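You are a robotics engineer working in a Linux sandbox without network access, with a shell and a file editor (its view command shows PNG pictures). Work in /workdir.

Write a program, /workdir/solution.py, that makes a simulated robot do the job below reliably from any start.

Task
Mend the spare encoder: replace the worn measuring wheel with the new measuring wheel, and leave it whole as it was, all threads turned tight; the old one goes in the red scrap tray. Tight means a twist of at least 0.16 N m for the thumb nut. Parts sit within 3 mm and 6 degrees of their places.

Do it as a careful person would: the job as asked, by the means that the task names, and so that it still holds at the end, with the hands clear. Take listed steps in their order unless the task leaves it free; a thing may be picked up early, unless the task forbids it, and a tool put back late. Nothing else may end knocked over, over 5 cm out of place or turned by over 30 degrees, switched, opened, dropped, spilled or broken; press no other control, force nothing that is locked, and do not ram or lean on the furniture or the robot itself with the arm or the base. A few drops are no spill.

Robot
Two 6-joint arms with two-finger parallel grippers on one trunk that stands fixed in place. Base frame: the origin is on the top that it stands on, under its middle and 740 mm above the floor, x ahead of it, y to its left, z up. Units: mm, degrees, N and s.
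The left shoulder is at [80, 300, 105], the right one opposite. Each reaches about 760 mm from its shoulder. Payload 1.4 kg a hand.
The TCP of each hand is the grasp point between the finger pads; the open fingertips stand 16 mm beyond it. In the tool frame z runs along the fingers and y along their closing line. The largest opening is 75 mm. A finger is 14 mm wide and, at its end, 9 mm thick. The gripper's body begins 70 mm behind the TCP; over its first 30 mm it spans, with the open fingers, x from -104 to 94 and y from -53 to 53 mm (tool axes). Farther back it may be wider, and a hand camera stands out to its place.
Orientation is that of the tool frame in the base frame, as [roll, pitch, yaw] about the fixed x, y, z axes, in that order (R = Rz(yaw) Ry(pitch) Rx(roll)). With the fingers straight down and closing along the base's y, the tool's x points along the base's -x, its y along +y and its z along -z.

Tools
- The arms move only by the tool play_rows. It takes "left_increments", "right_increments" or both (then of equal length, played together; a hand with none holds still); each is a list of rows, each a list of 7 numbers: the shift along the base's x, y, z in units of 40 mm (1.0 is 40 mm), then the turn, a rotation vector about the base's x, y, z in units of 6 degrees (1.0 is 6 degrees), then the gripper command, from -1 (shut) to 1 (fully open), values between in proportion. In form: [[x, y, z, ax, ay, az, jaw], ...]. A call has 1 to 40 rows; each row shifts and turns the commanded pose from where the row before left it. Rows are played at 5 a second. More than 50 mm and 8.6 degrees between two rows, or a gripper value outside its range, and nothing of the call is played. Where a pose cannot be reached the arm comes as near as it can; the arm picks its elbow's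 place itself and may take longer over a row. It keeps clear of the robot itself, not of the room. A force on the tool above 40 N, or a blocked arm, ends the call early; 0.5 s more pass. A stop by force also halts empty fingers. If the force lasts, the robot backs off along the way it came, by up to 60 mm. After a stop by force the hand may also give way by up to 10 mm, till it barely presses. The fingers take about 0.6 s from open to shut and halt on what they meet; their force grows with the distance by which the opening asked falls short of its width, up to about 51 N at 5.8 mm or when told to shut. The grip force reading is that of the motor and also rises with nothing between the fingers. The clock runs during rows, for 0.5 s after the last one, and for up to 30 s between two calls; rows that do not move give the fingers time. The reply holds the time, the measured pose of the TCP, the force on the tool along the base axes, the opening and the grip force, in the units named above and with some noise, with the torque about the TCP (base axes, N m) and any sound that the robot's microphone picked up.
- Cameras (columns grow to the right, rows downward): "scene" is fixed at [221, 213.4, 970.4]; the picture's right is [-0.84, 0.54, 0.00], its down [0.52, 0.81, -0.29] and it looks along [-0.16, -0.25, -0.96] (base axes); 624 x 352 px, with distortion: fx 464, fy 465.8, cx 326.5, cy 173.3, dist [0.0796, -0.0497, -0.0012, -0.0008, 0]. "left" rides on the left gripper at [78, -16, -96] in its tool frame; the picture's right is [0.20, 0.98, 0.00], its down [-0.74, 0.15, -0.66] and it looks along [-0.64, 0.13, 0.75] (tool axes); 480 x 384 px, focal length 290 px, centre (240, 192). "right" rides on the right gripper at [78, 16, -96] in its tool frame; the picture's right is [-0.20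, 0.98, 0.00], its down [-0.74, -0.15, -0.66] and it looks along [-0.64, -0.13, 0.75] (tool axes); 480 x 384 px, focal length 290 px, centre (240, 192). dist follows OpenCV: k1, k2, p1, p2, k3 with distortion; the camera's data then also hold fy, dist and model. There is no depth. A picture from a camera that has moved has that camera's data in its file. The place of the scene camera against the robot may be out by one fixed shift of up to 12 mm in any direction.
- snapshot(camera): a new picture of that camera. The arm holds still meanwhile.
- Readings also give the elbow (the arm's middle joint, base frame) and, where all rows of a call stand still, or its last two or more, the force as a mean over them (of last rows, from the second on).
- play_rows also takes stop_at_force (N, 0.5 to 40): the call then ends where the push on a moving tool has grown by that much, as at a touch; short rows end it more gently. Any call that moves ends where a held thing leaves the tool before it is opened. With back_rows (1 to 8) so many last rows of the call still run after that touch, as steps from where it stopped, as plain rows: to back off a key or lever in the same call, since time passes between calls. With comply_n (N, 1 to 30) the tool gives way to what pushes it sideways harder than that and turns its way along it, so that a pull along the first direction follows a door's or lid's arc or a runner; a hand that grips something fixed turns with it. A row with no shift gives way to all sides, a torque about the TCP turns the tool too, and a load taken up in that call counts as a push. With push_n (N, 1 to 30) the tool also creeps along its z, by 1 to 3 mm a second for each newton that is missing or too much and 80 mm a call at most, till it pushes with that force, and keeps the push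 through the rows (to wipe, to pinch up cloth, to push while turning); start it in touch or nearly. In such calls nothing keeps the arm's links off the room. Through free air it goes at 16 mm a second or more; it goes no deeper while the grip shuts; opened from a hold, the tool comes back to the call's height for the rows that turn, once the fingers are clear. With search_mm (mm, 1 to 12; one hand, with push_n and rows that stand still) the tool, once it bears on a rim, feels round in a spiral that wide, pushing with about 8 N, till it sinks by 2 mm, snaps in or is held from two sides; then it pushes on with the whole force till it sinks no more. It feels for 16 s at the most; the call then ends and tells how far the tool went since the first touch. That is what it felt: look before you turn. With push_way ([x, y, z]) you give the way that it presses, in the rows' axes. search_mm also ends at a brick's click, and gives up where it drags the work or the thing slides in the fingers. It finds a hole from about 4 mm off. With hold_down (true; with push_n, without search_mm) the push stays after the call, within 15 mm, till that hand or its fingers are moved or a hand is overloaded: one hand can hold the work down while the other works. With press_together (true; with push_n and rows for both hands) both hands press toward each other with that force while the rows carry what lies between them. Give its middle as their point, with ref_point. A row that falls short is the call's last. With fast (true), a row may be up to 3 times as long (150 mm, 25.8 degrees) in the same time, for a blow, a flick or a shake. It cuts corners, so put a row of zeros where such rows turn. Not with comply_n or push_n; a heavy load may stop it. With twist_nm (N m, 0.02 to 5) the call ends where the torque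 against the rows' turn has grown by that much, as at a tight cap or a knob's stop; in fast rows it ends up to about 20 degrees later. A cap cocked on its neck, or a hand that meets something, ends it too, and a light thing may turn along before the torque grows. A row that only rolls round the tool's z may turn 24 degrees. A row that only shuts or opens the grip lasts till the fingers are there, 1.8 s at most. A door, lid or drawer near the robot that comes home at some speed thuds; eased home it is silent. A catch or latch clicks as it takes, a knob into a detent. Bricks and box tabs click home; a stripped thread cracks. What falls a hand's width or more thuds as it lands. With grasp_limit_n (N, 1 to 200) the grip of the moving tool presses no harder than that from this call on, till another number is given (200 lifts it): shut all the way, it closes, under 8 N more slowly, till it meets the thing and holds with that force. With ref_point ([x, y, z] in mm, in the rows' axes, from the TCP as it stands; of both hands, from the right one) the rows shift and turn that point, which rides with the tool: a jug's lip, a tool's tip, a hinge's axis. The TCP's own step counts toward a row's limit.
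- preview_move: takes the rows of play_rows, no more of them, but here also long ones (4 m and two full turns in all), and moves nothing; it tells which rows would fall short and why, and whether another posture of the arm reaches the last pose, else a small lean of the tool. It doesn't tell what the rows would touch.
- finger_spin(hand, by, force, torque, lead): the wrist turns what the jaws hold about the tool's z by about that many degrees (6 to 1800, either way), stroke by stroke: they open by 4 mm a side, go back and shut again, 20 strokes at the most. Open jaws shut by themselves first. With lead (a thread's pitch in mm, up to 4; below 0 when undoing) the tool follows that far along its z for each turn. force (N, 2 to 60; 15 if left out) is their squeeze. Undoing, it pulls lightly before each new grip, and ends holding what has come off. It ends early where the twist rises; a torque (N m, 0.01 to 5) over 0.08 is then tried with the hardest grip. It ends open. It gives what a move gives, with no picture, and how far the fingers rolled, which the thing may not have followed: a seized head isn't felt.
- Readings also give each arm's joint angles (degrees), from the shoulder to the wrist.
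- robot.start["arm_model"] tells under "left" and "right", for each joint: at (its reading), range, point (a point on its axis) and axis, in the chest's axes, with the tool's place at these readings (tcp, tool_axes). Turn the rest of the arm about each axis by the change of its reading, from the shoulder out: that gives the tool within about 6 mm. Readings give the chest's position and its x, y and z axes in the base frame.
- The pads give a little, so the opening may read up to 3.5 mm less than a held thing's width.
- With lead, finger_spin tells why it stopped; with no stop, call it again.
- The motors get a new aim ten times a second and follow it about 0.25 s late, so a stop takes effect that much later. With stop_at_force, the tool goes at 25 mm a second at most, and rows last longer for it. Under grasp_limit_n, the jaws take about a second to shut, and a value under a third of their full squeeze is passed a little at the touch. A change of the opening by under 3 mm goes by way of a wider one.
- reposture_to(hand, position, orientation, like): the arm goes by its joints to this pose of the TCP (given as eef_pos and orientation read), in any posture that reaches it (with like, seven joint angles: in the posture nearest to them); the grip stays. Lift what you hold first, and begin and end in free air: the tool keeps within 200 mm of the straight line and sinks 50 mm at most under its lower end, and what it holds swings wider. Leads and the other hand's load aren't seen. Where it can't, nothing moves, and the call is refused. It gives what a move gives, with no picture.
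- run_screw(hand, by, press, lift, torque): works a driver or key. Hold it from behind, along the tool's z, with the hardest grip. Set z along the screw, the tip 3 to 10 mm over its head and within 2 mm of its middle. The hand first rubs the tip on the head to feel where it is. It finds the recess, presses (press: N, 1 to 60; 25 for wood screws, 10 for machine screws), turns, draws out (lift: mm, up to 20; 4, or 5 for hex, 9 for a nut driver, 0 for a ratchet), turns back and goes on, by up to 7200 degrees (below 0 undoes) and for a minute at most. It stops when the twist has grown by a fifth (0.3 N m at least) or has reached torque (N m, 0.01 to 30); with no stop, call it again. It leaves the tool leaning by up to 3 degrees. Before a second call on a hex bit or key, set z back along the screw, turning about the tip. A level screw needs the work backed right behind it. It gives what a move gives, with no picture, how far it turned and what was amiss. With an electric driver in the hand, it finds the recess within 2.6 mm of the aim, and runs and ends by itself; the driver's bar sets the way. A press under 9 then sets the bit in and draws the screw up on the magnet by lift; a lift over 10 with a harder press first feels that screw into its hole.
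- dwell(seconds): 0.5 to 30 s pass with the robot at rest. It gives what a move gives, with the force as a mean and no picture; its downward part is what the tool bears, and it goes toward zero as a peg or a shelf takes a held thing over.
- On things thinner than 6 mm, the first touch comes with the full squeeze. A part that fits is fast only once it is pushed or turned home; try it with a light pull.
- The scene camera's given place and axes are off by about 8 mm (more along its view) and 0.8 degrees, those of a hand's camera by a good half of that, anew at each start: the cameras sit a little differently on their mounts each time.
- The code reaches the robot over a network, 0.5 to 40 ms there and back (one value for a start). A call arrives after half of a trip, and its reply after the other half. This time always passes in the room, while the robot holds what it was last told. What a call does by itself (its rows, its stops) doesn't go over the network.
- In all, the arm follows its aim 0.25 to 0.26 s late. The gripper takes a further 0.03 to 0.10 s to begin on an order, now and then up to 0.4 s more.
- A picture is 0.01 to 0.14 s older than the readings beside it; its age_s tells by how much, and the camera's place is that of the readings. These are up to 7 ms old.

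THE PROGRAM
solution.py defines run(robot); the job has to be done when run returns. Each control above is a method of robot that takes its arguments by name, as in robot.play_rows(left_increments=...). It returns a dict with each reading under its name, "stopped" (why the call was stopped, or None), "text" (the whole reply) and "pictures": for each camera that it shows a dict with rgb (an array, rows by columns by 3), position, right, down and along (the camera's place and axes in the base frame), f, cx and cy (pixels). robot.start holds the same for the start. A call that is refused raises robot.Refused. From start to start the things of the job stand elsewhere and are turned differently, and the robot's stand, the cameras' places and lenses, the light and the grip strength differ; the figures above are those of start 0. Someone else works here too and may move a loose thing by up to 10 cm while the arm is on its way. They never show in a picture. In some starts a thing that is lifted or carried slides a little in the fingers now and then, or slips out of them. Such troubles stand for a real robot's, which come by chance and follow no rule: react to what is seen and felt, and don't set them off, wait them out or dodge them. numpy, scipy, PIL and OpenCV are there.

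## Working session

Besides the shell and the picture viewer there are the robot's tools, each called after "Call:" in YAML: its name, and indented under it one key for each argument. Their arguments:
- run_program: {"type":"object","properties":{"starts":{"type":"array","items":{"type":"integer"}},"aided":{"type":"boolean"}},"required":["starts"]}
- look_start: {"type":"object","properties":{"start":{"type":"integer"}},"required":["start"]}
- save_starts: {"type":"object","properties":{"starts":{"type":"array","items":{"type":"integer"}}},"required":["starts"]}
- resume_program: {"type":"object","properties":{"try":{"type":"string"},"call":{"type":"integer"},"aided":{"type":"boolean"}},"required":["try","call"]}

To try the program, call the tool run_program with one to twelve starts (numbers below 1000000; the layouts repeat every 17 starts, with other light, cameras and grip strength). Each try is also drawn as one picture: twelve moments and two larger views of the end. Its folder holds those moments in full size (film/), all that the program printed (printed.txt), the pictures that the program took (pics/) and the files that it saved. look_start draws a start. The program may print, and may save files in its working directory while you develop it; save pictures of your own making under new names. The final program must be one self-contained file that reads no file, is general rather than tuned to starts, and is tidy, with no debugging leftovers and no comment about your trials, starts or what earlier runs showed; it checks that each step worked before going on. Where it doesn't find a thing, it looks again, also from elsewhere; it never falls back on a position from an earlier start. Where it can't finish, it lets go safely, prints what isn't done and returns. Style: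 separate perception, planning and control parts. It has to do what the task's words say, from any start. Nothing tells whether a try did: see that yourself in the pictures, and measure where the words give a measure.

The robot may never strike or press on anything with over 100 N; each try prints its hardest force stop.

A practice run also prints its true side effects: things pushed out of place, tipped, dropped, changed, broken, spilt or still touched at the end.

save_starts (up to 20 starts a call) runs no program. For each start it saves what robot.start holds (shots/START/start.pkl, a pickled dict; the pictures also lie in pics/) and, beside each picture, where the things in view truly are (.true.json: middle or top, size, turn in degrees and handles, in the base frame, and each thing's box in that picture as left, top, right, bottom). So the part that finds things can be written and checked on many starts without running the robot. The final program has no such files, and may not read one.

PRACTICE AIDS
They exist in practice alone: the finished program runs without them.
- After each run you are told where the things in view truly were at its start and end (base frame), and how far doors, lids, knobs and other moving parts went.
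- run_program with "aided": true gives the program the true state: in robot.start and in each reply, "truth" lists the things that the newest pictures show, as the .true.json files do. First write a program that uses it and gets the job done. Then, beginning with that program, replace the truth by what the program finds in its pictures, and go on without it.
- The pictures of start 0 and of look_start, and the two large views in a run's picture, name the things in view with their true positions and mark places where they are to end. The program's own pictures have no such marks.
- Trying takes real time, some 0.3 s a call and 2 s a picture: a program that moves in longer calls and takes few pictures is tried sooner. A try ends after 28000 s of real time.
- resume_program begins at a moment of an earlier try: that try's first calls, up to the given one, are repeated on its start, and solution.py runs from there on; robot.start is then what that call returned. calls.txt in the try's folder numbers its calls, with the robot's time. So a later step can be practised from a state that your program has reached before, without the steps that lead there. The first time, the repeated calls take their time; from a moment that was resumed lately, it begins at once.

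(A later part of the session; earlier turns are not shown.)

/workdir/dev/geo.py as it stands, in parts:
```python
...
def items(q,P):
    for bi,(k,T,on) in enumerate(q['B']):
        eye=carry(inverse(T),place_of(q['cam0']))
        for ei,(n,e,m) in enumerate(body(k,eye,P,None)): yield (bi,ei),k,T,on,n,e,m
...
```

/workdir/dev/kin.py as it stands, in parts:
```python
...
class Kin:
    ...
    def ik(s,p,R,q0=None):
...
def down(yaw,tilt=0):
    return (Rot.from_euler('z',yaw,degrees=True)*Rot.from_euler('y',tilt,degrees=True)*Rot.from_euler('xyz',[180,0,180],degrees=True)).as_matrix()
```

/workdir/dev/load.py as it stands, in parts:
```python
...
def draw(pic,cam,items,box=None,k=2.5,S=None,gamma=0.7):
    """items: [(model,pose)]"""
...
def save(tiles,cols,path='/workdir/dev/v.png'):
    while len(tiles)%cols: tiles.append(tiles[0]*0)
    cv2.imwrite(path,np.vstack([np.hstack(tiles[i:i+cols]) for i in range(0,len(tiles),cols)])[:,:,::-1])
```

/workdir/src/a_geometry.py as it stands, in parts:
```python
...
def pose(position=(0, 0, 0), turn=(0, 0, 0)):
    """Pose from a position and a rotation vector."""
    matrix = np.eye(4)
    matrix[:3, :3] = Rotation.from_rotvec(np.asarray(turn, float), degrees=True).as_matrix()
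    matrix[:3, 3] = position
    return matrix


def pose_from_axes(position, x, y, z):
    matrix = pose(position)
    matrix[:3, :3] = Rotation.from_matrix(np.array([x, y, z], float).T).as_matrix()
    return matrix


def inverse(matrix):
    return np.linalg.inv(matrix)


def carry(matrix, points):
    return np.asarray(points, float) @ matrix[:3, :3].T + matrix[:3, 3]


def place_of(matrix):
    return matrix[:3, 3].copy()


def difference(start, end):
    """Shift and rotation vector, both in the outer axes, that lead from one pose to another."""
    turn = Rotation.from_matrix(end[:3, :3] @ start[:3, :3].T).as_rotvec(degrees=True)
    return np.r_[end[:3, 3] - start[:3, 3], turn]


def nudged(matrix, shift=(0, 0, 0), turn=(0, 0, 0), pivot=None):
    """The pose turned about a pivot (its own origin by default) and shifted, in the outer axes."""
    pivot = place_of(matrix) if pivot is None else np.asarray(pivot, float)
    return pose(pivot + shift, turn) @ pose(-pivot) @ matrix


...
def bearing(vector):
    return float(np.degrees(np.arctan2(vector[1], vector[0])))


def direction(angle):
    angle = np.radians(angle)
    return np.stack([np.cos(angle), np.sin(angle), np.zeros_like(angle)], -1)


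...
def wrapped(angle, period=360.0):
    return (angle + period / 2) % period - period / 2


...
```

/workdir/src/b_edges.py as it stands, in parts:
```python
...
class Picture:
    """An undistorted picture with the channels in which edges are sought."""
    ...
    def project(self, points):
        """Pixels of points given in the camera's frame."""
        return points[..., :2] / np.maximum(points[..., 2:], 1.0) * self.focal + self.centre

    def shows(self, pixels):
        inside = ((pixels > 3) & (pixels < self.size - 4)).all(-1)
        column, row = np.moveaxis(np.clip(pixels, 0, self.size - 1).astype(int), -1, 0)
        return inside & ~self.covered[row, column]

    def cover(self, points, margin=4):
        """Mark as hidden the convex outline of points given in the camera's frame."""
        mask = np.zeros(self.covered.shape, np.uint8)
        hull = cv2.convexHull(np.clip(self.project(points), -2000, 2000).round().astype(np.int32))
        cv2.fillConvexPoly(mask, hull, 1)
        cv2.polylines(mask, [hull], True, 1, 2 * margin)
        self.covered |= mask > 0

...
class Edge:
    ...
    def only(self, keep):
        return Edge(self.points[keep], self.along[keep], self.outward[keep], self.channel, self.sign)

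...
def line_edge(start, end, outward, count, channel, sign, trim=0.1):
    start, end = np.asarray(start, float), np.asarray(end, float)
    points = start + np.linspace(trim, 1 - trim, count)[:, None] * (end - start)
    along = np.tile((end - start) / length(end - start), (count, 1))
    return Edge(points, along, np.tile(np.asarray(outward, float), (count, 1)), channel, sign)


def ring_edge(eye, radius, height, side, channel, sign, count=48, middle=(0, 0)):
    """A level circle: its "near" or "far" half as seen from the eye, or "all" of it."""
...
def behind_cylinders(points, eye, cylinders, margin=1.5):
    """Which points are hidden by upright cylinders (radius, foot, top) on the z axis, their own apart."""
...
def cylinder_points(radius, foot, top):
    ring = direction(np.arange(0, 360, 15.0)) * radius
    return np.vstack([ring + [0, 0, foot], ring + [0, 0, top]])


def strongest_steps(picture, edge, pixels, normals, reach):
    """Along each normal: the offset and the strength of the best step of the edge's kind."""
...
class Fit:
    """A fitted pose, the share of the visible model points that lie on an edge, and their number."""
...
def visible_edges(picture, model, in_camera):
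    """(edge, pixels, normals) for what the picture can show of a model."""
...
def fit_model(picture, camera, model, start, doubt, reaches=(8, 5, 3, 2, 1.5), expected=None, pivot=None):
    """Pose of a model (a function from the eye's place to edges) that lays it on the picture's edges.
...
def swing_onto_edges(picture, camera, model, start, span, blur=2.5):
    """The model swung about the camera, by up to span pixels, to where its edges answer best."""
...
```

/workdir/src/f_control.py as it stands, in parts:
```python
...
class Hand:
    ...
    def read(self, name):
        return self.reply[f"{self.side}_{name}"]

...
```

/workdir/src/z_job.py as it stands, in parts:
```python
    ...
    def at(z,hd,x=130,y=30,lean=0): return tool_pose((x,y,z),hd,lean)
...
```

```bash
cd /workdir && cat dev/kin.py; python3 - <<'E'
import pickle,json,glob
s=pickle.load(open('/workdir/shots/0/start.pkl','rb'))
for k,v in s['arm_model']['left'].items(): print(k,v)
for i in range(17):
    t=json.load(open(glob.glob(f'/workdir/shots/{i}/pics/*scene*.true.json')[0])); t=t['things'] if isinstance(t,dict) else t
    s=pickle.load(open(f'/workdir/shots/{i}/start.pkl','rb'))
    print(i,[(x['name'][:3],x.get('centre',x.get('top'))[:2],x['yaw']) for x in t if x['name'][:3] in('new','scr','wor')],s['left_eef_pos'],s['chest position'])
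E
```

```text
import numpy as np
from scipy.spatial.transform import Rotation as Rot
class Kin:
    def __init__(s,start,h):
        m=start['arm_model'][h]
        s.idx=[0,1,3,4,5,6]
        s.at=np.array(m['at'])[s.idx]; s.rng=np.array(m['range'])[s.idx]
        c=np.array(start['chest position'])
        s.pt=np.array(m['point'])[s.idx]+c; ax=np.array(m['axis'])[s.idx]; s.ax=ax/np.linalg.norm(ax,axis=1)[:,None]
        s.tcp=np.array(m['tcp'])+c; s.R=Rot.from_matrix(np.array(m['tool_axes']).T).as_matrix()
    def fk(s,q,full=False):
        R=np.eye(3); t=np.zeros(3); P=[];A=[]
        for i in range(6):
            P.append(R@s.pt[i]+t); A.append(R@s.ax[i])
            Ri=Rot.from_rotvec(s.ax[i]*np.radians(q[i]-s.at[i])).as_matrix()
            t=t+R@(s.pt[i]-Ri@s.pt[i]); R=R@Ri
        p=R@s.tcp+t; Rt=R@s.R
        if full: return p,Rt,np.array(P),np.array(A)
        return p,Rt
    def jac(s,q):
        p,R,P,A=s.fk(q,True)
        return np.vstack([np.cross(A,p-P).T*np.pi/180,A.T])
    def ik(s,p,R,q0=None):
        q=np.array(s.at if q0 is None else q0,float)
        W=np.diag([1,1,1,3,3,3.])
        for _ in range(60):
            pc,Rc=s.fk(q)
            e=np.r_[p-pc,Rot.from_matrix(R@Rc.T).as_rotvec(degrees=True)]
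            if np.abs(e).max()<1e-3: break
            J=W@s.jac(q); dq=np.linalg.solve(J.T@J+1e-3*np.eye(6),J.T@W@e)
            q+=dq*min(1,15/np.abs(dq).max())
        return q
def down(yaw,tilt=0):
    return (Rot.from_euler('z',yaw,degrees=True)*Rot.from_euler('y',tilt,degrees=True)*Rot.from_euler('xyz',[180,0,180],degrees=True)).as_matrix()
at [0.56, 4.39, 0.0, 99.78, 76.69, 89.55, 0.76]
range [[-148.0, 173.0], [-88.0, 118.0], [0.0, 0.0], [2.0, 175.0], [-88.0, 88.0], [2.0, 178.0], [-118.0, 118.0]]
point [[60.0, 300.0, -40.9], [80.0, 299.8, 0.0], [80.0, 299.8, 0.0], [100.2, 299.6, 263.3], [352.4, 297.1, 261.5], [390.8, 296.8, 186.9], [350.8, 296.9, 152.2]]
axis [[0.0, 0.0, -1.0], [0.0097, 1.0, 0.0], [0.0, 0.0, 0.0], [0.0097, 1.0, 0.0], [0.0097, 1.0, 0.0], [0.9998, -0.0097, -0.0149], [0.015, 0.0078, 0.9999]]
slides [False, False, False, False, False, False, False]
tcp [304.8, 295.7, 21.9]
tool_axes [[-0.9999, -0.0036, 0.015], [-0.0038, 1.0, -0.0077], [-0.015, -0.0078, -0.9999]]
0 [('new', [151.0, 184.0], -57.0), ('wor', [130.0, 30.0], -90.0), ('scr', [245.0, -165.0], -91.0)] [304.7, 295.8, 127.0] [0.0, 0.1, 105.1]
1 [('new', [198.0, 184.0], -65.0), ('wor', [130.0, 30.0], -90.0), ('scr', [190.0, -190.0], -103.0)] [304.0, 295.8, 139.5] [-0.1, -0.1, 105.0]
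2 [('new', [172.0, 182.0], -63.0), ('wor', [130.0, 30.0], -90.0), ('scr', [228.0, -104.0], -117.0)] [301.1, 295.7, 143.0] [0.1, 0.1, 105.1]
3 [('new', [-1.0, 140.0], -55.0), ('wor', [130.0, 30.0], -90.0), ('scr', [108.0, -138.0], -98.0)] [304.6, 295.8, 126.3] [0.0, 0.0, 105.1]
4 [('new', [203.0, 171.0], -40.0), ('wor', [130.0, 30.0], -90.0), ('scr', [207.0, -195.0], -101.0)] [305.8, 295.5, 122.3] [-0.0, 0.0, 105.1]
5 [('new', [142.0, 167.0], -43.0), ('wor', [130.0, 30.0], -90.0), ('scr', [239.0, -124.0], -70.0)] [306.0, 295.7, 121.0] [-0.1, 0.3, 104.9]
6 [('new', [122.0, 191.0], -83.0), ('wor', [130.0, 30.0], -90.0), ('scr', [222.0, -146.0], -88.0)] [306.5, 296.4, 121.2] [-0.0, -0.2, 105.0]
7 [('new', [32.0, 167.0], -81.0), ('wor', [130.0, 30.0], -90.0), ('scr', [203.0, -133.0], -91.0)] [307.1, 295.8, 120.5] [-0.1, 0.0, 105.1]
8 [('new', [25.0, 147.0], -57.0), ('wor', [130.0, 30.0], -90.0), ('scr', [245.0, -125.0], -105.0)] [305.7, 295.8, 126.2] [-0.1, 0.0, 105.0]
9 [('new', [191.0, 211.0], -37.0), ('wor', [130.0, 30.0], -90.0), ('scr', [222.0, -174.0], -104.0)] [304.5, 295.5, 127.5] [0.0, -0.2, 104.8]
10 [('new', [165.0, 234.0], -79.0), ('wor', [130.0, 30.0], -90.0), ('scr', [239.0, -118.0], -91.0)] [304.7, 295.4, 127.0] [-0.0, -0.2, 105.0]
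11 [('new', [217.0, 192.0], -105.0), ('wor', [130.0, 30.0], -90.0), ('scr', [222.0, -135.0], -84.0)] [304.3, 296.0, 137.3] [-0.0, -0.0, 104.9]
12 [('new', [38.0, 120.0], -104.0), ('wor', [130.0, 30.0], -90.0), ('scr', [198.0, -120.0], -71.0)] [304.6, 296.9, 126.2] [-0.0, -0.1, 105.0]
13 [('new', [14.0, 150.0], -34.0), ('wor', [130.0, 30.0], -90.0), ('scr', [229.0, -109.0], -109.0)] [300.5, 295.7, 143.3] [-0.2, -0.1, 105.0]
14 [('new', [12.0, 148.0], -97.0), ('wor', [130.0, 30.0], -90.0), ('scr', [172.0, -127.0], -69.0)] [306.7, 295.6, 121.4] [-0.1, 0.0, 105.1]
15 [('new', [101.0, 147.0], -67.0), ('wor', [130.0, 30.0], -90.0), ('scr', [219.0, -177.0], -58.0)] [305.0, 296.1, 132.1] [0.1, 0.1, 105.2]
16 [('new', [45.0, 153.0], -36.0), ('wor', [130.0, 30.0], -90.0), ('scr', [167.0, -160.0], -97.0)] [305.6, 295.1, 130.5] [-0.1, -0.1, 105.1]
```

```bash
cd /workdir && cat > dev/t10.py <<'E'
import pickle,numpy as np,sys
sys.path.insert(0,'/workdir/dev')
from kin import *
s=pickle.load(open('/workdir/shots/0/start.pkl','rb')); K=Kin(s,'left')
print('max z; rows radius; cols heading offset 0,30,60,90,110 | lean 10,20,30 at offset 0')
for r in (60,90,120,150,180,220,260,300,350):
    out=[]
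    for off,lean in ((0,0),(30,0),(60,0),(90,0),(110,0),(0,10),(0,20),(0,30),(60,10),(60,20)):
        q=None;best=None;why=''
        q=K.at.copy()
        for rr in np.linspace(245,r,6): q=K.ik(np.array([60+rr,300,20.]),down(off*(rr-245)/(r-245),-lean),q)
        for z in range(20,260,5):
            q=K.ik(np.array([60+r,300,z*1.]),down(off,-lean),q)
            bad=(q<K.rng[:,0])|(q>K.rng[:,1])
            if bad.any(): why=str(np.flatnonzero(bad)[0]); break
            best=z
        out.append(f'{best}/{why}')
    print(r,*[o.ljust(7) for o in out])
E
python3 dev/t10.py
```

```text
max z; rows radius; cols heading offset 0,30,60,90,110 | lean 10,20,30 at offset 0
60 120/3   120/3   110/3   95/3    80/3    130/3   145/3   170/3   110/3   85/3   
90 140/3   140/3   130/3   120/3   105/3   160/3   185/3   215/3   135/3   130/3  
120 155/3   155/3   150/3   140/3   130/3   180/3   210/3   240/3   160/3   160/3  
150 165/3   165/3   160/3   155/3   145/3   195/3   225/3   255/    175/3   180/3  
180 175/3   175/3   170/3   165/3   160/3   205/3   240/3   255/    185/3   195/3  
220 180/3   180/3   175/3   175/3   170/3   215/3   255/    255/    195/3   205/3  
260 175/3   175/3   175/3   180/3   175/3   215/3   255/    255/    195/3   215/3  
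300 165/3   170/3   170/3   175/3   175/3   210/3   255/    255/    195/3   215/3  
350 145/3   150/3   155/3   165/3   170/3   195/3   250/3   255/    180/3   205/3  
```

```bash
cd /workdir && cat > src/c_models.py <<'E'
# =====================================================================================
# Perception: the shapes of the fingers, the encoder and its parts
# =====================================================================================

@dataclass(frozen=True)
class Part:
    """A turned part.  Its frame lies in the middle of its underside."""
    name: str
    colour: str
    solids: tuple           # upright cylinders: radius, foot, top
    rings: tuple            # circles that show as edges: radius, height, side, channel, sign
    hex_bore: bool
    seat: float             # height of its underside on the encoder
    grip_height: float      # of the TCP above its underside
    grip_width: float

    @property
    def radius(self):
        return max(solid[0] for solid in self.solids)

    @property
    def height(self):
        return self.solids[-1][2]


WHEEL_SOLIDS = ((31.5, 0.0, 12.0), (12.0, 12.0, 24.0))
WHEEL_RIM = (26.4, 11.9, "all", "light", 1)
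WORN_WHEEL = Part("worn wheel", "dull", WHEEL_SOLIDS, (WHEEL_RIM,), True, 66.0, 30.0, 23.5)
NEW_WHEEL = Part("new wheel", "steel", WHEEL_SOLIDS,
                 (WHEEL_RIM, (30.4, 9.6, "near", "light", -1), (31.4, 4.8, "near", "light", 1)), True, 66.0, 30.0, 23.5)
WASHER = Part("washer", "brass", ((14.5, 0.0, 10.0),),
              ((14.4, 8.8, "far", "gold", -1), (14.0, 0.4, "near", "gold", -1)), False, 90.0, 17.5, 27.5)
NUT = Part("thumb nut", "black", ((10.0, 0.0, 8.0), (16.5, 8.0, 21.0)),
           ((15.5, 20.9, "far", "light", 1), (15.9, 8.1, "near", "light", 1)), False, 100.0, 22.0, 32.0)
BORE_APOTHEM = 6.0

PLATE_HALF, PLATE_TOP = (47.6, 59.6), 10.0
PLATE_SCREWS = [(38.1 * i, 50.1 * k) for i in (-1, 1) for k in (-1, 1)]
ENCODER_SOLIDS = ((37.0, 10.0, 22.0), (29.0, 22.0, 57.0), (10.0, 57.0, 66.0), (7.0, 66.0, 89.0), (4.0, 89.0, 110.0))
STUD_TOP, PITCH = 110.0, 1.25
TRAY_RADIUS, TRAY_FLOOR, TRAY_RIM = 62.0, 4.0, 28.0

# A finger's outline as its camera sees it, in tool axes, y counted outwards from its pad.
FINGER_OUTLINE = np.array([[-57.3, 2.7, -44.7], [-7.6, -0.37, 12.06], [5.2, 0.22, 15.83],
                           [6.7, 2.58, 15.14], [6.75, 7.46, -12.42], [6.9, 20.3, -43.4]])


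def designed_mount(side):
    """The hand camera's pose in the tool frame, as designed."""
    k = 1 if side == "left" else -1
    return pose_from_axes((78.25, -16.2 * k, -96.0), (0.2032 * k, 0.9791, 0.001),
                          (-0.7385, 0.153 * k, -0.6566), (-0.643, 0.1335 * k, 0.7543))


def finger_outlines(opening):
    return [FINGER_OUTLINE * [1, side, 1] + [0, side * opening / 2, 0] for side in (-1, 1)]


def finger_model(opening):
    edges = []
    for side, corners in zip((-1, 1), finger_outlines(opening)):
        outwards = [(0, -side, 0), (0, -side, 0), (0, 0, 1), (0, side, 0), (0, side, 0)]
        edges += [line_edge(corners[k], corners[k + 1], outwards[k], count, "light", 1, 0.3 if k == 2 else 0.15)
                  for k, count in enumerate((14, 5, 3, 7, 10))]
    return lambda eye: edges


def bore_edges():
    corners = direction(np.arange(-30.0, 331, 60)) * BORE_APOTHEM / np.cos(np.pi / 6) + [0, 0, NEW_WHEEL.height]
    return [line_edge(corners[k], corners[k + 1], direction(60.0 * k), 5, "light", 1, 0.2) for k in range(6)]


def unhidden(edges, eye, solids):
    return [edge.only(~behind_cylinders(edge.points, eye, solids)) for edge in edges]


def stacked_solids(parts, lift=0.0):
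    return [(radius, foot + part.seat + lift, top + part.seat + lift)
            for part in parts for radius, foot, top in part.solids]


def part_model(part, with_bore=False, others=()):
    def model(eye):
        edges = [ring_edge(eye, *ring) for ring in part.rings] + (bore_edges() if with_bore else [])
        return unhidden(edges, eye, [*part.solids, *others])
    return model


def encoder_model(stack):
    """The encoder with these parts seated on it."""
    def model(eye):
        edges = [ring_edge(eye, 36.8, 21.9, "far", "blue", 1), ring_edge(eye, 36.5, 10.5, "near", "blue", 1)]
        for axis, sign in ((0, 1), (0, -1), (1, 1), (1, -1)):
            outward, along = np.eye(3)[axis] * sign, np.eye(3)[1 - axis] * PLATE_HALF[1 - axis]
            middle = outward * PLATE_HALF[axis] + [0, 0, 2.9 if eye[axis] * sign > PLATE_HALF[axis] else 8.4]
            edges.append(line_edge(middle - along, middle + along, outward, 24, "blue", -1, 0.05))
        edges += [ring_edge(eye, 4.75, 12.6, "all", "blue", 1, 8, screw) for screw in PLATE_SCREWS]
        if stack:
            edges.append(ring_edge(eye, WHEEL_RIM[0], WHEEL_RIM[1] + stack[0].seat, *WHEEL_RIM[2:]))
        else:
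            edges.append(ring_edge(eye, 10.2, 65.5, "near", "light", -1, 32))
        return unhidden(edges, eye, [*ENCODER_SOLIDS, *stacked_solids(stack)])
    return model


def cover_fingers(picture, mount, opening):
    for corners in finger_outlines(opening):
        root = corners[[0, 5]] + [0, 0, -25]
        picture.cover(carry(inverse(mount), corners[:5]))
        picture.cover(carry(inverse(mount), np.vstack([corners[[0, 4, 5]], root])))
    picture.covered[int(0.83 * picture.size[1]):] = True


def cover_solids(picture, camera, place, solids):
    for solid in solids:
        picture.cover(carry(inverse(camera) @ place, cylinder_points(*solid)))


def find_mount(picture, side, opening):
    """The hand camera's true pose in the tool frame, from where it sees the open fingers."""
    camera, model = designed_mount(side), finger_model(opening)
    picture.covered[int(0.83 * picture.size[1]):] = True
    fits = []
    for depth in (-10, 0, 10):
        start = swing_onto_edges(picture, camera, model, pose(camera[:3, 2] * depth), 24)
        fits.append(fit_model(picture, camera, model, start, (5, 3, 5, 0.35, 0.35, 0.35), (12, 8, 5, 3, 2, 1.5),
                              np.eye(4), place_of(camera)))
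    best = max(fits, key=lambda fit: fit.support)
    return Fit(inverse(best.pose) @ camera, best.share, best.support)


def find_encoder(picture, camera, expected, stack):
    model = encoder_model(stack)
    starts = [expected, swing_onto_edges(picture, camera, model, expected, 60)]
    fits = [fit_model(picture, camera, model, start, (12, 12, 12, 3, 3, 4), (14, 10, 6, 4, 2.5, 1.5, 1.5),
                      expected, place_of(camera)) for start in starts]
    return max(fits, key=lambda fit: fit.support)


def find_part(picture, camera, part, expected, doubt, span, others=()):
    """Fit a part's rings, starting within span pixels of where it is expected."""
    model = part_model(part, others=others)
    starts = [expected, swing_onto_edges(picture, camera, model, expected, span, 1.5)]
    fits = [fit_model(picture, camera, model, start, (*doubt, 0.01), (6, 4, 3, 2, 1.5), expected) for start in starts]
    return max(fits, key=lambda fit: fit.support)


def find_bore(picture, camera, wheel, place, others=()):
    """A wheel's pose turned so that its x points at a flat of the bore, and how clearly that shows."""
    def model(eye):
        return unhidden(bore_edges(), eye, others)

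    def contrast(fit):
        steps = [strongest_steps(picture, *seen, 1.0) for seen in visible_edges(picture, model, inverse(camera) @ fit.pose)]
        return sum((np.minimum(strength, 0.5) * np.exp(-(offset / 0.4) ** 2)).sum() for offset, strength in steps)

    fits = [fit_model(picture, camera, model, place @ pose(turn=(0, 0, angle)), (0.7, 0.7, 0.7, 0.01, 0.01, 15),
                      (3, 2, 1.5, 1.2)) for angle in (-20, 0, 20)]
    best = max(fits, key=contrast)
    return nudged(place, turn=(0, 0, difference(place, best.pose)[5])), contrast(best)
E
cat > src/d_table.py <<'E'
# =====================================================================================
# Perception: searching the table top by colour, with any camera
# =====================================================================================

class TopView:
    """A picture redrawn as a map of a level plane, its colours taken relative to the table's."""
    CELL = 2.0
    GRID = np.stack(np.meshgrid(np.arange(-130, 430, CELL), np.arange(-420, 420, CELL), indexing="ij"), -1)

    def __init__(self, picture, camera, height):
        points = carry(inverse(camera), np.dstack([self.GRID, np.full(self.GRID.shape[:2], height)]))
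        pixels = picture.project(points).astype(np.float32)
        self.known = picture.shows(pixels) & (points[..., 2] > 0)
        rgb = cv2.remap(picture.rgb, pixels[..., 0], pixels[..., 1], cv2.INTER_LINEAR) + 8
        middle = self.known & (np.abs(self.GRID - (170, 0)) < (200, 330)).all(-1)
        samples = rgb[middle] if middle.any() else rgb.reshape(-1, 3)
        table = np.median(samples[samples.sum(1) >= np.median(samples.sum(1))], 0)
        red, green, blue = np.log(rgb / table).transpose(2, 0, 1)
        self.light, self.redness, self.blueness, self.goldness = np.exp(green), red - green, blue - red, green - blue

    def likeness(self, colour):
        """For each cell, from 0 to 1, how well it has this colour."""
        def between(values, low, high):
            return np.clip((values - low) / (high - low), 0, 1)

        plain = between(self.redness, 0.4, 0.2) * between(self.blueness, 0.8, 0.5) * between(self.goldness, 0.6, 0.3)
        lit = between(self.light, 0.15, 0.3)
        return {"red": between(self.redness, 0.4, 0.7),
                "blue": between(self.blueness, 0.4, 0.7) * lit,
                "brass": between(self.goldness, 0.3, 0.7) * between(self.redness, 0.8, 0.5),
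                "black": between(self.light, 0.55, 0.35) * plain,
                "steel": between(self.blueness, 0.05, 0.2) * plain * lit,
                "dull": between(self.light, 0.9, 0.7) * plain * lit}[colour]

    def _mean(self, values, inner, outer):
        """Mean over the known cells of a ring round each cell, and the share of the ring that is known."""
        cells = np.arange(-int(outer / self.CELL), int(outer / self.CELL) + 1) * self.CELL
        spread = np.hypot(*np.meshgrid(cells, cells))
        ring = ((spread >= inner) & (spread <= outer)).astype(np.float32)
        total, known = (cv2.filter2D((layer * self.known).astype(np.float32), -1, ring / ring.sum(),
                                     borderType=cv2.BORDER_CONSTANT) for layer in (values, 1.0))
        return total / np.maximum(known, 0.05), known

    def spot(self, colour, radius, allowed):
        """The allowed place that looks most like a round patch of this colour, or None."""
        likeness = self.likeness(colour)
        inside, seen = self._mean(likeness, 0, 0.9 * radius)
        around, _ = self._mean(likeness, 1.25 * radius + 2, 1.5 * radius + 8)
        score = (inside - 1.5 * around) * np.clip(seen / 0.6, 0, 1) * allowed(self.GRID)
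        if score.max() < 0.4:
            return None
        peak = self.GRID[np.unravel_index(score.argmax(), score.shape)]
        top = (score > 0.9 * score.max()) & (np.linalg.norm(self.GRID - peak, axis=-1) < radius)
        return np.r_[self.GRID[top].mean(0), 0.0]

    def plate(self):
        """Pose of the encoder's blue plate, or None."""
        blue = ((self.likeness("blue") > 0.5) & self.known).astype(np.uint8)
        blue = cv2.morphologyEx(blue, cv2.MORPH_OPEN, np.ones((2, 2), np.uint8))
        count, labels = cv2.connectedComponents(cv2.dilate(blue, np.ones((7, 7), np.uint8)))
        for label in range(1, count):
            points = self.GRID[(labels == label) & (blue > 0)]
            if len(points) * self.CELL ** 2 < 2500:
                continue
            middle, sides, angle = cv2.minAreaRect(points.astype(np.float32))
            if np.allclose(sorted(sides), 2 * np.array(PLATE_HALF), atol=14):
                return pose((*middle, 0), (0, 0, wrapped(angle + (90 if sides[0] > sides[1] else 0), 180)))
        return None
E
cat > dev/t11.py <<'E'
exec(open('/workdir/dev/load.py').read())
import json,time
tiles=[]
for i in range(37):
    s=pickle.load(open(f'/workdir/shots/{i}/start.pkl','rb'))
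    t=json.load(open(glob.glob(f'/workdir/shots/{i}/pics/*scene*.true.json')[0])); t=t['things'] if isinstance(t,dict) else t
    T={x['name'][:3]:np.array(x.get('centre',x.get('top'))) for x in t}
    pic=Picture(s['pictures']['scene']); cam=pic.stated_pose; t0=time.time()
    v=TopView(pic,cam,10); E=v.plate()
    if E is None: print(i,'no plate'); E=pose((130,30,0))
    off=place_of(E)-[130,30,0]
    cover_solids(pic,cam,E,[(70,0,10),(40,10,78),(20,78,121)])
    ok=lambda g:(np.linalg.norm(g,axis=-1)>70)&(np.linalg.norm(np.abs(g)-[60,300],axis=-1)>70)
    v2=TopView(pic,cam,12); w=v2.spot('steel',31,ok); r=TopView(pic,cam,20).spot('red',TRAY_RADIUS,ok)
    print(i,off[:2],round(bearing(E[:3,0]),1),'wheel',None if w is None else (w-off-T['new'])[:2],'tray',None if r is None else (r-off-T['scr'])[:2],[v2.spot(c,ra,ok) for c,ra in (('black',16),('brass',14))],round(time.time()-t0,2))
    if i in (0,3,5,9,13,16,21,30,33): 
        tiles.append((np.dstack([v2.likeness('red')+v2.likeness('brass'),v2.likeness('steel')+v2.likeness('brass'),v.likeness('blue')+.5*v2.likeness('black')]).clip(0,1)*255*(.4+.6*v2.known[...,None])).astype(np.uint8))
save(tiles,3)
E
python3 dev/t11.py
```

```text
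0 no plate
0 [0. 0.] 0.0 wheel [ 5.64 -3.36] tray [ 7.   -4.83] [array([ 228.57, -419.14,    0.  ]), None] 0.35
1 [7.83 9.81] -1.6 wheel [-0.56 -2.54] tray [-0.43 -4.19] [array([-120.74, -405.58,    0.  ]), None] 0.27
2 [17. 11.] 0.0 wheel [-3.38 -5.38] tray [ 0.68 -0.05] [array([ 305.88, -305.18,    0.  ]), None] 0.28
3 [2. 2.] 0.0 wheel [-1.   -3.31] tray [ 0.23 -1.36] [array([ 260., -317.,    0.]), None] 0.31
4 no plate
4 [0. 0.] 0.0 wheel [9.21 0.03] tray [10.08 -0.5 ] [array([253.73, 318.4 ,   0.  ]), None] 0.42
5 [  3. -11.] 0.0 wheel [-1.67 -2.4 ] tray [ 1.18 -4.03] [array([ 250.18, -337.64,    0.  ]), None] 0.38
6 [ 4. 17.] 0.0 wheel [-3.03 -4.21] tray [ 1.13 -0.67] [array([ 312.24, -305.18,    0.  ]), None] 0.41
7 [-13.   4.] 0.0 wheel [-5.31 -3.25] tray [ 2.   -4.43] [array([ 259.68, -328.95,    0.  ]), None] 0.42
8 no plate
8 [0. 0.] 0.0 wheel [-5.83  1.55] tray [-2.05  0.15] [array([ 257.74, -409.57,    0.  ]), None] 0.34
9 no plate
9 [0. 0.] 0.0 wheel [-14.   4.] tray [-5.58  8.21] [array([ 208.73, -285.27,    0.  ]), None] 0.34
10 no plate
10 [0. 0.] 0.0 wheel [-2.48  6.81] tray [-7.14 -0.5 ] [array([ 167.76, -336.82,    0.  ]), None] 0.41
11 no plate
11 [0. 0.] 0.0 wheel [ 162.74 -599.9 ] tray [-2.31 14.15] [array([228.43, 379.83,   0.  ]), None] 0.43
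12 no plate
12 [0. 0.] 0.0 wheel [-3.17  6.55] tray [-0.78  9.73] [array([ 234.88, -358.16,    0.  ]), None] 0.4
13 no plate
13 [0. 0.] 0.0 wheel [ 4.73 -6.73] tray [  5.92 -10.54] [array([ 244.27, -364.  ,    0.  ]), None] 0.35
14 no plate
14 [0. 0.] 0.0 wheel [  90.41 -188.92] tray [-18.55 -26.02] [array([193.27, 354.82,   0.  ]), None] 0.32
15 no plate
15 [0. 0.] 0.0 wheel [-30.  13.] tray [-24.53  13.28] [array([209.33, 366.25,   0.  ]), None] 0.43
16 no plate
16 [0. 0.] 0.0 wheel [18.27  6.27] tray [17.23  9.09] [array([ 251.  , -366.55,    0.  ]), None] 0.4
17 no plate
17 [0. 0.] 0.0 wheel [4.16 3.87] tray [1.84 3.19] [array([ 280.12, -301.38,    0.  ]), None] 0.41
18 [ 9. 27.] 0.0 wheel [-2.57 -4.  ] tray [1.07 0.36] [array([398.82, 401.76,   0.  ]), None] 0.42
19 [ 6. -6.] 0.0 wheel [-1.81 -4.65] tray [-2.14 -3.86] [array([254.56, 339.2 ,   0.  ]), None] 0.42
20 no plate
20 [0. 0.] 0.0 wheel [ 3.   -2.82] tray [ 0.62 -5.48] [array([212., 382.,   0.]), None] 0.41
21 no plate
21 [0. 0.] 0.0 wheel None tray [ -1.69 -10.5 ] [array([ 282.86, -391.62,    0.  ]), None] 0.35
22 no plate
22 [0. 0.] 0.0 wheel [ 9.27 -3.73] tray [15.97  1.61] [array([ 280.9, -311.6,    0. ]), None] 0.42
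23 [ 9. 10.] 0.0 wheel [-1.   -5.58] tray [-4.59 -1.2 ] [array([ 281.12, -339.84,    0.  ]), None] 0.43
24 no plate
24 [0. 0.] 0.0 wheel [229.62 247.43] tray [14.15 -3.14] [array([254.  , 396.71,   0.  ]), None] 0.4
25 [ 19. -14.] 0.0 wheel [-1.17 -3.55] tray [-1.58 -0.27] [array([ 308.47, -331.41,    0.  ]), None] 0.36
26 no plate
26 [0. 0.] 0.0 wheel [7.61 9.18] tray [7.9  7.42] [array([ 241.89, -308.74,    0.  ]), None] 0.44
27 [-11.  12.] 0.0 wheel [-1.27 -3.07] tray [-0.65 -3.51] [array([ 277.6, -322.7,    0. ]), None] 0.4
28 [14.  8.] 0.0 wheel [-3. -3.] tray [ 1.98 -2.58] [array([ 337.47, -331.6 ,    0.  ]), None] 0.41
29 [28.  7.] 0.0 wheel [-3. -2.] tray [-0.47 -3.76] [array([273.36, 373.73,   0.  ]), None] 0.37
30 no plate
30 [0. 0.] 0.0 wheel [10.31  1.25] tray [7.8  0.98] [array([ 249.76, -304.35,    0.  ]), None] 0.42
31 [  4. -24.] 0.0 wheel [-2.   -3.66] tray [ 0.47 -6.02] [array([ 241.22, -390.43,    0.  ]), None] 0.4
32 [-1.  5.] 0.0 wheel [-3.   -2.43] tray [-1.57 -2.25] [array([ 273.27, -337.73,    0.  ]), None] 0.41
33 no plate
33 [0. 0.] 0.0 wheel [-1.52 -7.71] tray [-1.35 -9.5 ] [array([ 237.22, -378.43,    0.  ]), None] 0.4
34 no plate
34 [0. 0.] 0.0 wheel [  2.   -11.33] tray [ -1.09 -11.21] [array([ 227., -344.,    0.]), None] 0.39
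35 no plate
35 [0. 0.] 0.0 wheel [-5. -9.] tray [ 0.11 -9.22] [array([222., 348.,   0.]), None] 0.42
36 no plate
36 [0. 0.] 0.0 wheel [-14.81  11.85] tray [-10.97  12.83] [array([231.  , 414.25,   0.  ]), None] 0.41
```

View /workdir/dev/v.png

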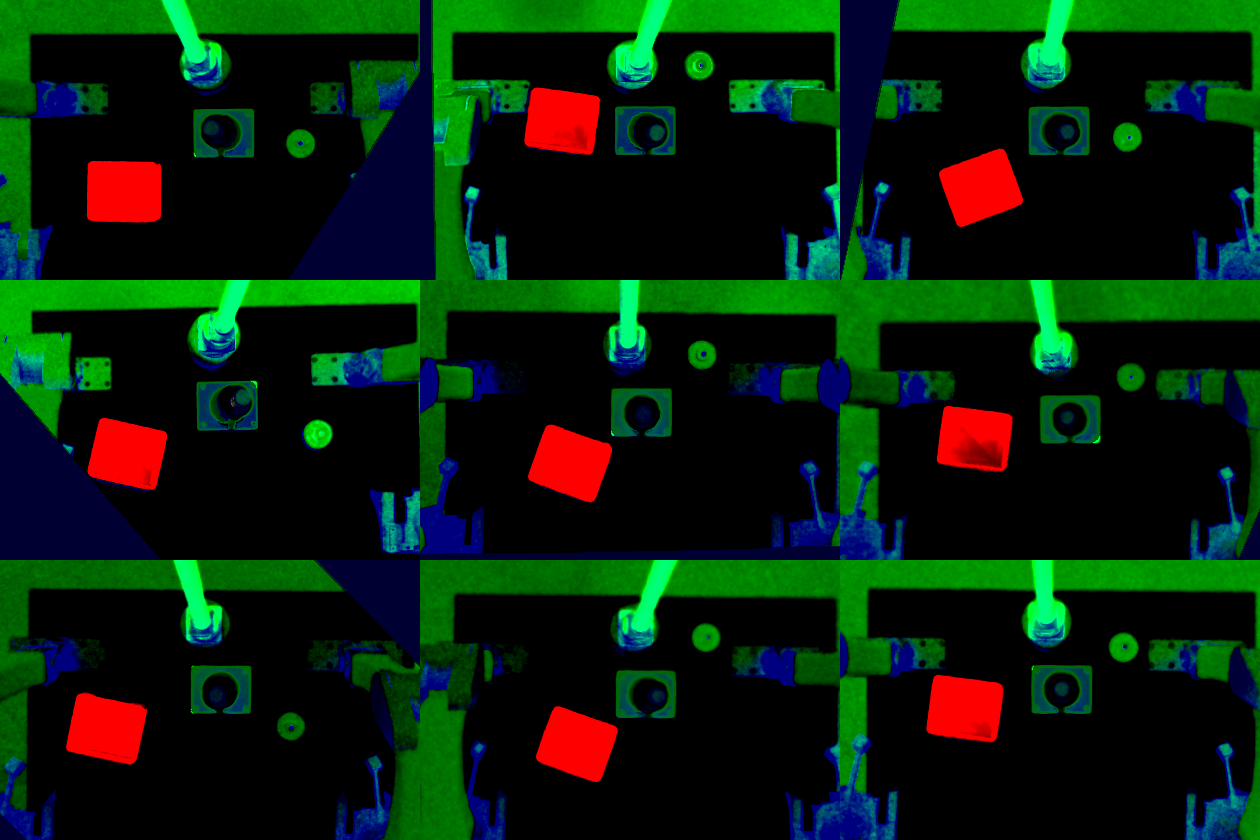

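```bash
cd /workdir && cat > dev/t12.py <<'E'
exec(open('/workdir/dev/load.py').read())
import json,time
rows=[];tiles=[]
for i in range(37):
    s=pickle.load(open(f'/workdir/shots/{i}/start.pkl','rb'))
    t=json.load(open(glob.glob(f'/workdir/shots/{i}/pics/*scene*.true.json')[0])); t=t['things'] if isinstance(t,dict) else t
    T={x['name'][:3]:np.array(x.get('centre',x.get('top'))) for x in t}
    pic=Picture(s['pictures']['scene']); cam=pic.stated_pose
    v=TopView(pic,cam,10); r=TopView(pic,cam,20).spot('red',TRAY_RADIUS,lambda g:1); off=(r-T['scr'])[:2]
    G=v.GRID-off; d=lambda c:np.linalg.norm(G-c[:2],axis=-1)
    pl=(np.abs(G-[130,30])<[40,52]).all(-1)&(d(T['wor'])>46); wh=(d(T['new'])<24); tb=(d(T['new'])>42)&(d(T['new'])<50)
    rows.append([np.median(a[m]) for m in (pl,wh,tb) for a in (v.light,v.blueness,v.redness)])
    c=pic.project(carry(inverse(cam),np.r_[(T['new'][:2]+T['wor'][:2])/2+off,10])); tiles.append(draw(pic,cam,[],box=(c[0],c[1],75),S=200,gamma=1))
rows=np.array(rows); print(np.percentile(rows,[0,10,50,90,100],axis=0))
save(tiles[:32],8)
E
python3 dev/t12.py
```

```text
[[ 0.46  0.49 -0.39  0.61  0.11 -0.09  0.92 -0.03 -0.01]
 [ 0.48  0.55 -0.35  0.66  0.12 -0.07  0.93 -0.02 -0.01]
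 [ 0.51  0.59 -0.31  0.76  0.14 -0.06  0.96 -0.01  0.  ]
 [ 0.56  0.66 -0.28  0.97  0.16 -0.05  1.04  0.01  0.01]
 [ 0.61  0.73 -0.24  1.04  0.19 -0.04  1.06  0.02  0.01]]
```

View /workdir/dev/v.png

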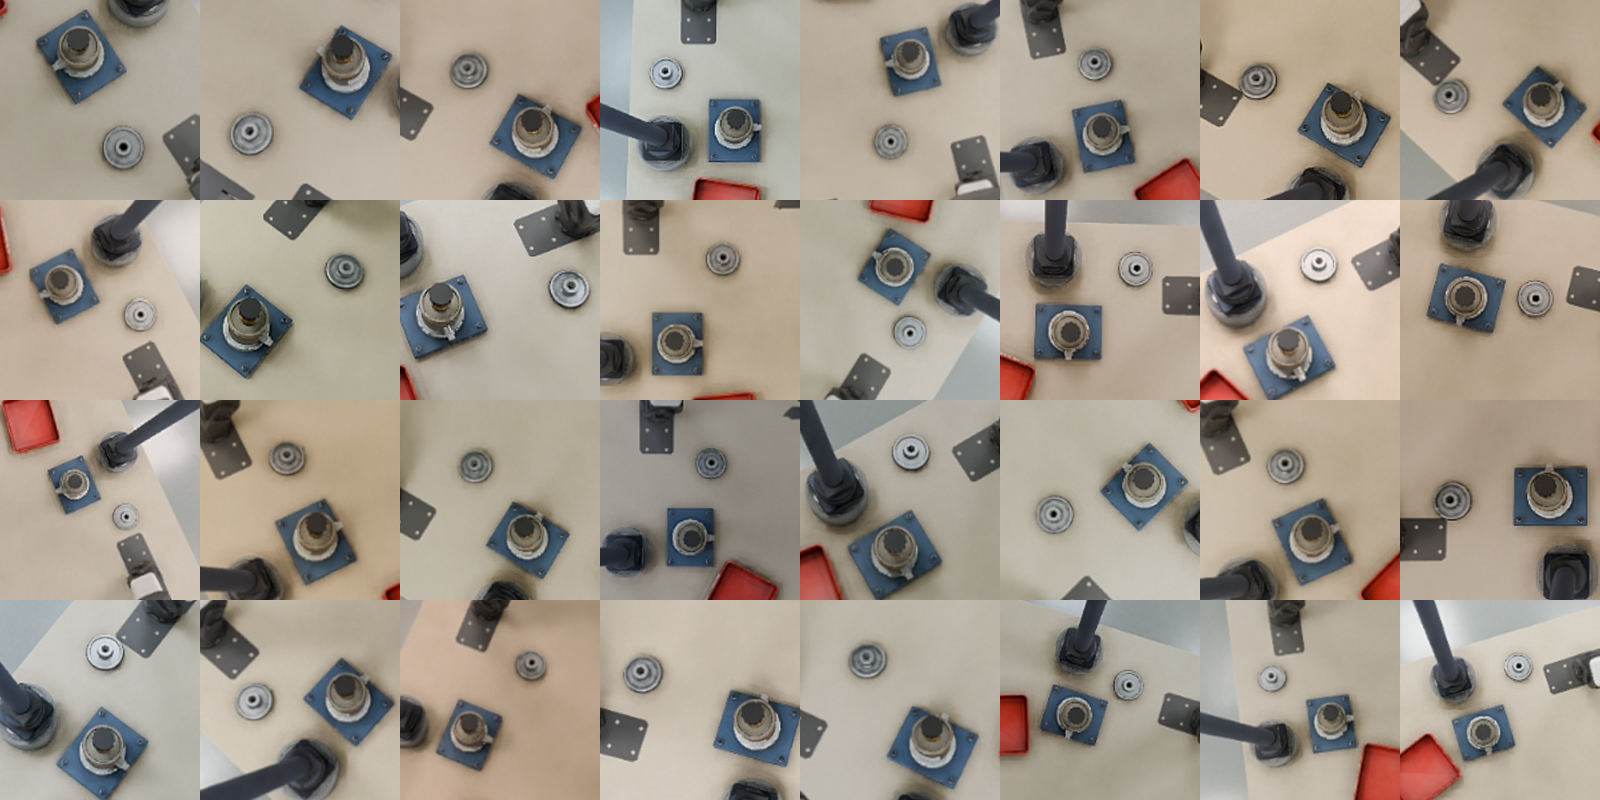

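```bash
cd /workdir && python3 - <<'E'
s=open('src/d_table.py').read()
a=s.index('        plain = between'); b=s.index('    def _mean')
s=s[:a]+'''        plain = between(self.redness, 0.4, 0.2) * between(self.blueness, 0.45, 0.3) * between(self.goldness, 0.6, 0.3)
        lit = between(self.light, 0.3, 0.45)
        return {"red": between(self.redness, 0.4, 0.7),
                "blue": between(self.blueness, 0.25, 0.45) * between(self.redness, -0.08, -0.2),
                "brass": between(self.goldness, 0.25, 0.55) * between(self.redness, 0.7, 0.45),
                "black": between(self.light, 0.6, 0.4) * plain,
                "steel": between(self.blueness, 0.03, 0.11) * plain * lit,
                "dull": between(self.light, 0.9, 0.7) * plain * between(self.light, 0.15, 0.3)}[colour]

    def room(self):
        """For each cell, how far the table round it is seen to be bare."""
        bare = self.known & (self.light > 0.6) & (np.abs(self.blueness) < 0.08) & (np.abs(self.redness) < 0.1)
        bare = cv2.medianBlur(np.pad(bare.astype(np.uint8), 3), 5)
        return cv2.distanceTransform(bare, cv2.DIST_L2, 5)[3:-3, 3:-3] * self.CELL

'''+s[b:]
s=s.replace('''        count, labels = cv2.connectedComponents(cv2.dilate(blue, np.ones((7, 7), np.uint8)))''','''        count, labels = cv2.connectedComponents(cv2.dilate(blue, np.ones((4, 4), np.uint8)))''')
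open('src/d_table.py','w').write(s)
s=open('dev/t11.py').read()
s=s.replace("[v2.spot(c,ra,ok) for c,ra in (('black',16),('brass',14))],","").replace("v.likeness('blue')+.5*v2.likeness('black')","v.likeness('blue')+.6*(v.room()>45)")
open('dev/t11.py','w').write(s)
E
python3 dev/t11.py
```

```text
0 [ 8. -2.] 0.0 wheel [-2.64 -1.64] tray [-1.   -2.83] 0.19
1 [ 9. 10.] 0.0 wheel [-1.16 -2.74] tray [-1.6  -4.38] 0.18
2 [17. 11.] 0.0 wheel [-3.17 -4.83] tray [ 0.68 -0.05] 0.18
3 [2. 2.] 0.0 wheel [-1. -4.] tray [ 0.23 -1.36] 0.18
4 [11.  3.] 0.0 wheel [-1.57 -3.  ] tray [-0.92 -3.5 ] 0.18
5 [  3. -11.] 0.0 wheel [-1.91 -2.17] tray [ 1.18 -4.03] 0.18
6 [ 4. 17.] 0.0 wheel [-2.17 -3.83] tray [ 1.13 -0.67] 0.17
7 [-14.   4.] 0.0 wheel [-4.33 -3.27] tray [ 3.03 -4.34] 0.18
8 [-3.  4.] 0.0 wheel [-2.75 -2.69] tray [ 0.95 -3.85] 0.18
9 [-7.  5.] 0.0 wheel [-7.   -0.33] tray [1.42 3.21] 0.18
10 no plate
10 [0. 0.] 0.0 wheel [-2.    6.33] tray [-7.14 -0.5 ] 0.17
11 [-1. 16.] 0.0 wheel [-3.36 -4.21] tray [-1.5  -1.31] 0.17
12 [ 0. 10.] 0.0 wheel [-3.17 -3.45] tray [-0.82 -0.2 ] 0.18
13 [ 7. -6.] 0.0 wheel [-2. -1.] tray [-0.56 -4.68] 0.17
14 no plate
14 [0. 0.] 0.0 wheel [ -2.16 -27.89] tray [-18.55 -26.02] 0.17
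15 [-26.  15.] 0.0 wheel [-3.85 -2.85] tray [ 1.47 -1.72] 0.17
16 [20. 12.] 0.0 wheel [-2.   -6.33] tray [-2.77 -2.91] 0.18
17 [5. 7.] 0.0 wheel [-0.64 -2.36] tray [-3.16 -3.81] 0.18
18 [ 9. 27.] 0.0 wheel [-2.78 -4.04] tray [1.07 0.36] 0.18
19 [ 6. -6.] 0.0 wheel [-2.   -4.49] tray [-2.14 -3.86] 0.18
20 no plate
20 [0. 0.] 0.0 wheel [ 3.65 -2.86] tray [ 0.62 -5.48] 0.17
21 [ 1. -7.] 0.0 wheel [-2. -3.] tray [-2.69 -3.5 ] 0.18
22 [13.99  1.25] 1.6 wheel [-4.96 -4.47] tray [2.   0.28] 0.18
23 [ 7. 10.] 0.0 wheel [ 1.23 -5.62] tray [-2.59 -1.2 ] 0.18
24 [21.  0.] 0.0 wheel [  27.  -397.1] tray [-6.62 -3.32] 0.18
25 [ 19. -13.] 0.0 wheel [-1. -5.] tray [-1.58 -1.27] 0.18
26 [ 8. 11.] 0.0 wheel [-0.14 -0.46] tray [-0.1  -3.58] 0.18
27 [-11.  12.] 0.0 wheel [-1. -3.] tray [-0.65 -3.51] 0.18
28 [14.  7.] 0.0 wheel [-3.55 -2.17] tray [ 1.98 -1.58] 0.17
29 [28.  7.] 0.0 wheel [-2.44 -1.67] tray [-0.47 -3.76] 0.18
30 [10.  3.] 0.0 wheel [ 0.   -1.69] tray [-2.22 -2.11] 0.18
31 [  5. -25.] 0.0 wheel [-3. -3.] tray [-0.53 -5.02] 0.18
32 [-1.  5.] 0.0 wheel [-2.65 -2.19] tray [-1.57 -2.25] 0.18
33 [ 0. -5.] 0.0 wheel [-1.23 -3.71] tray [-1.35 -4.5 ] 0.18
34 [ 3. -7.] 0.0 wheel [-1.17 -4.45] tray [-4.09 -4.21] 0.18
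35 [-1. -7.] 0.0 wheel [-4.57 -2.  ] tray [ 1.11 -2.22] 0.17
36 [-11.  15.] 0.0 wheel [-3.17 -2.83] tray [-0.43 -1.38] 0.17
```

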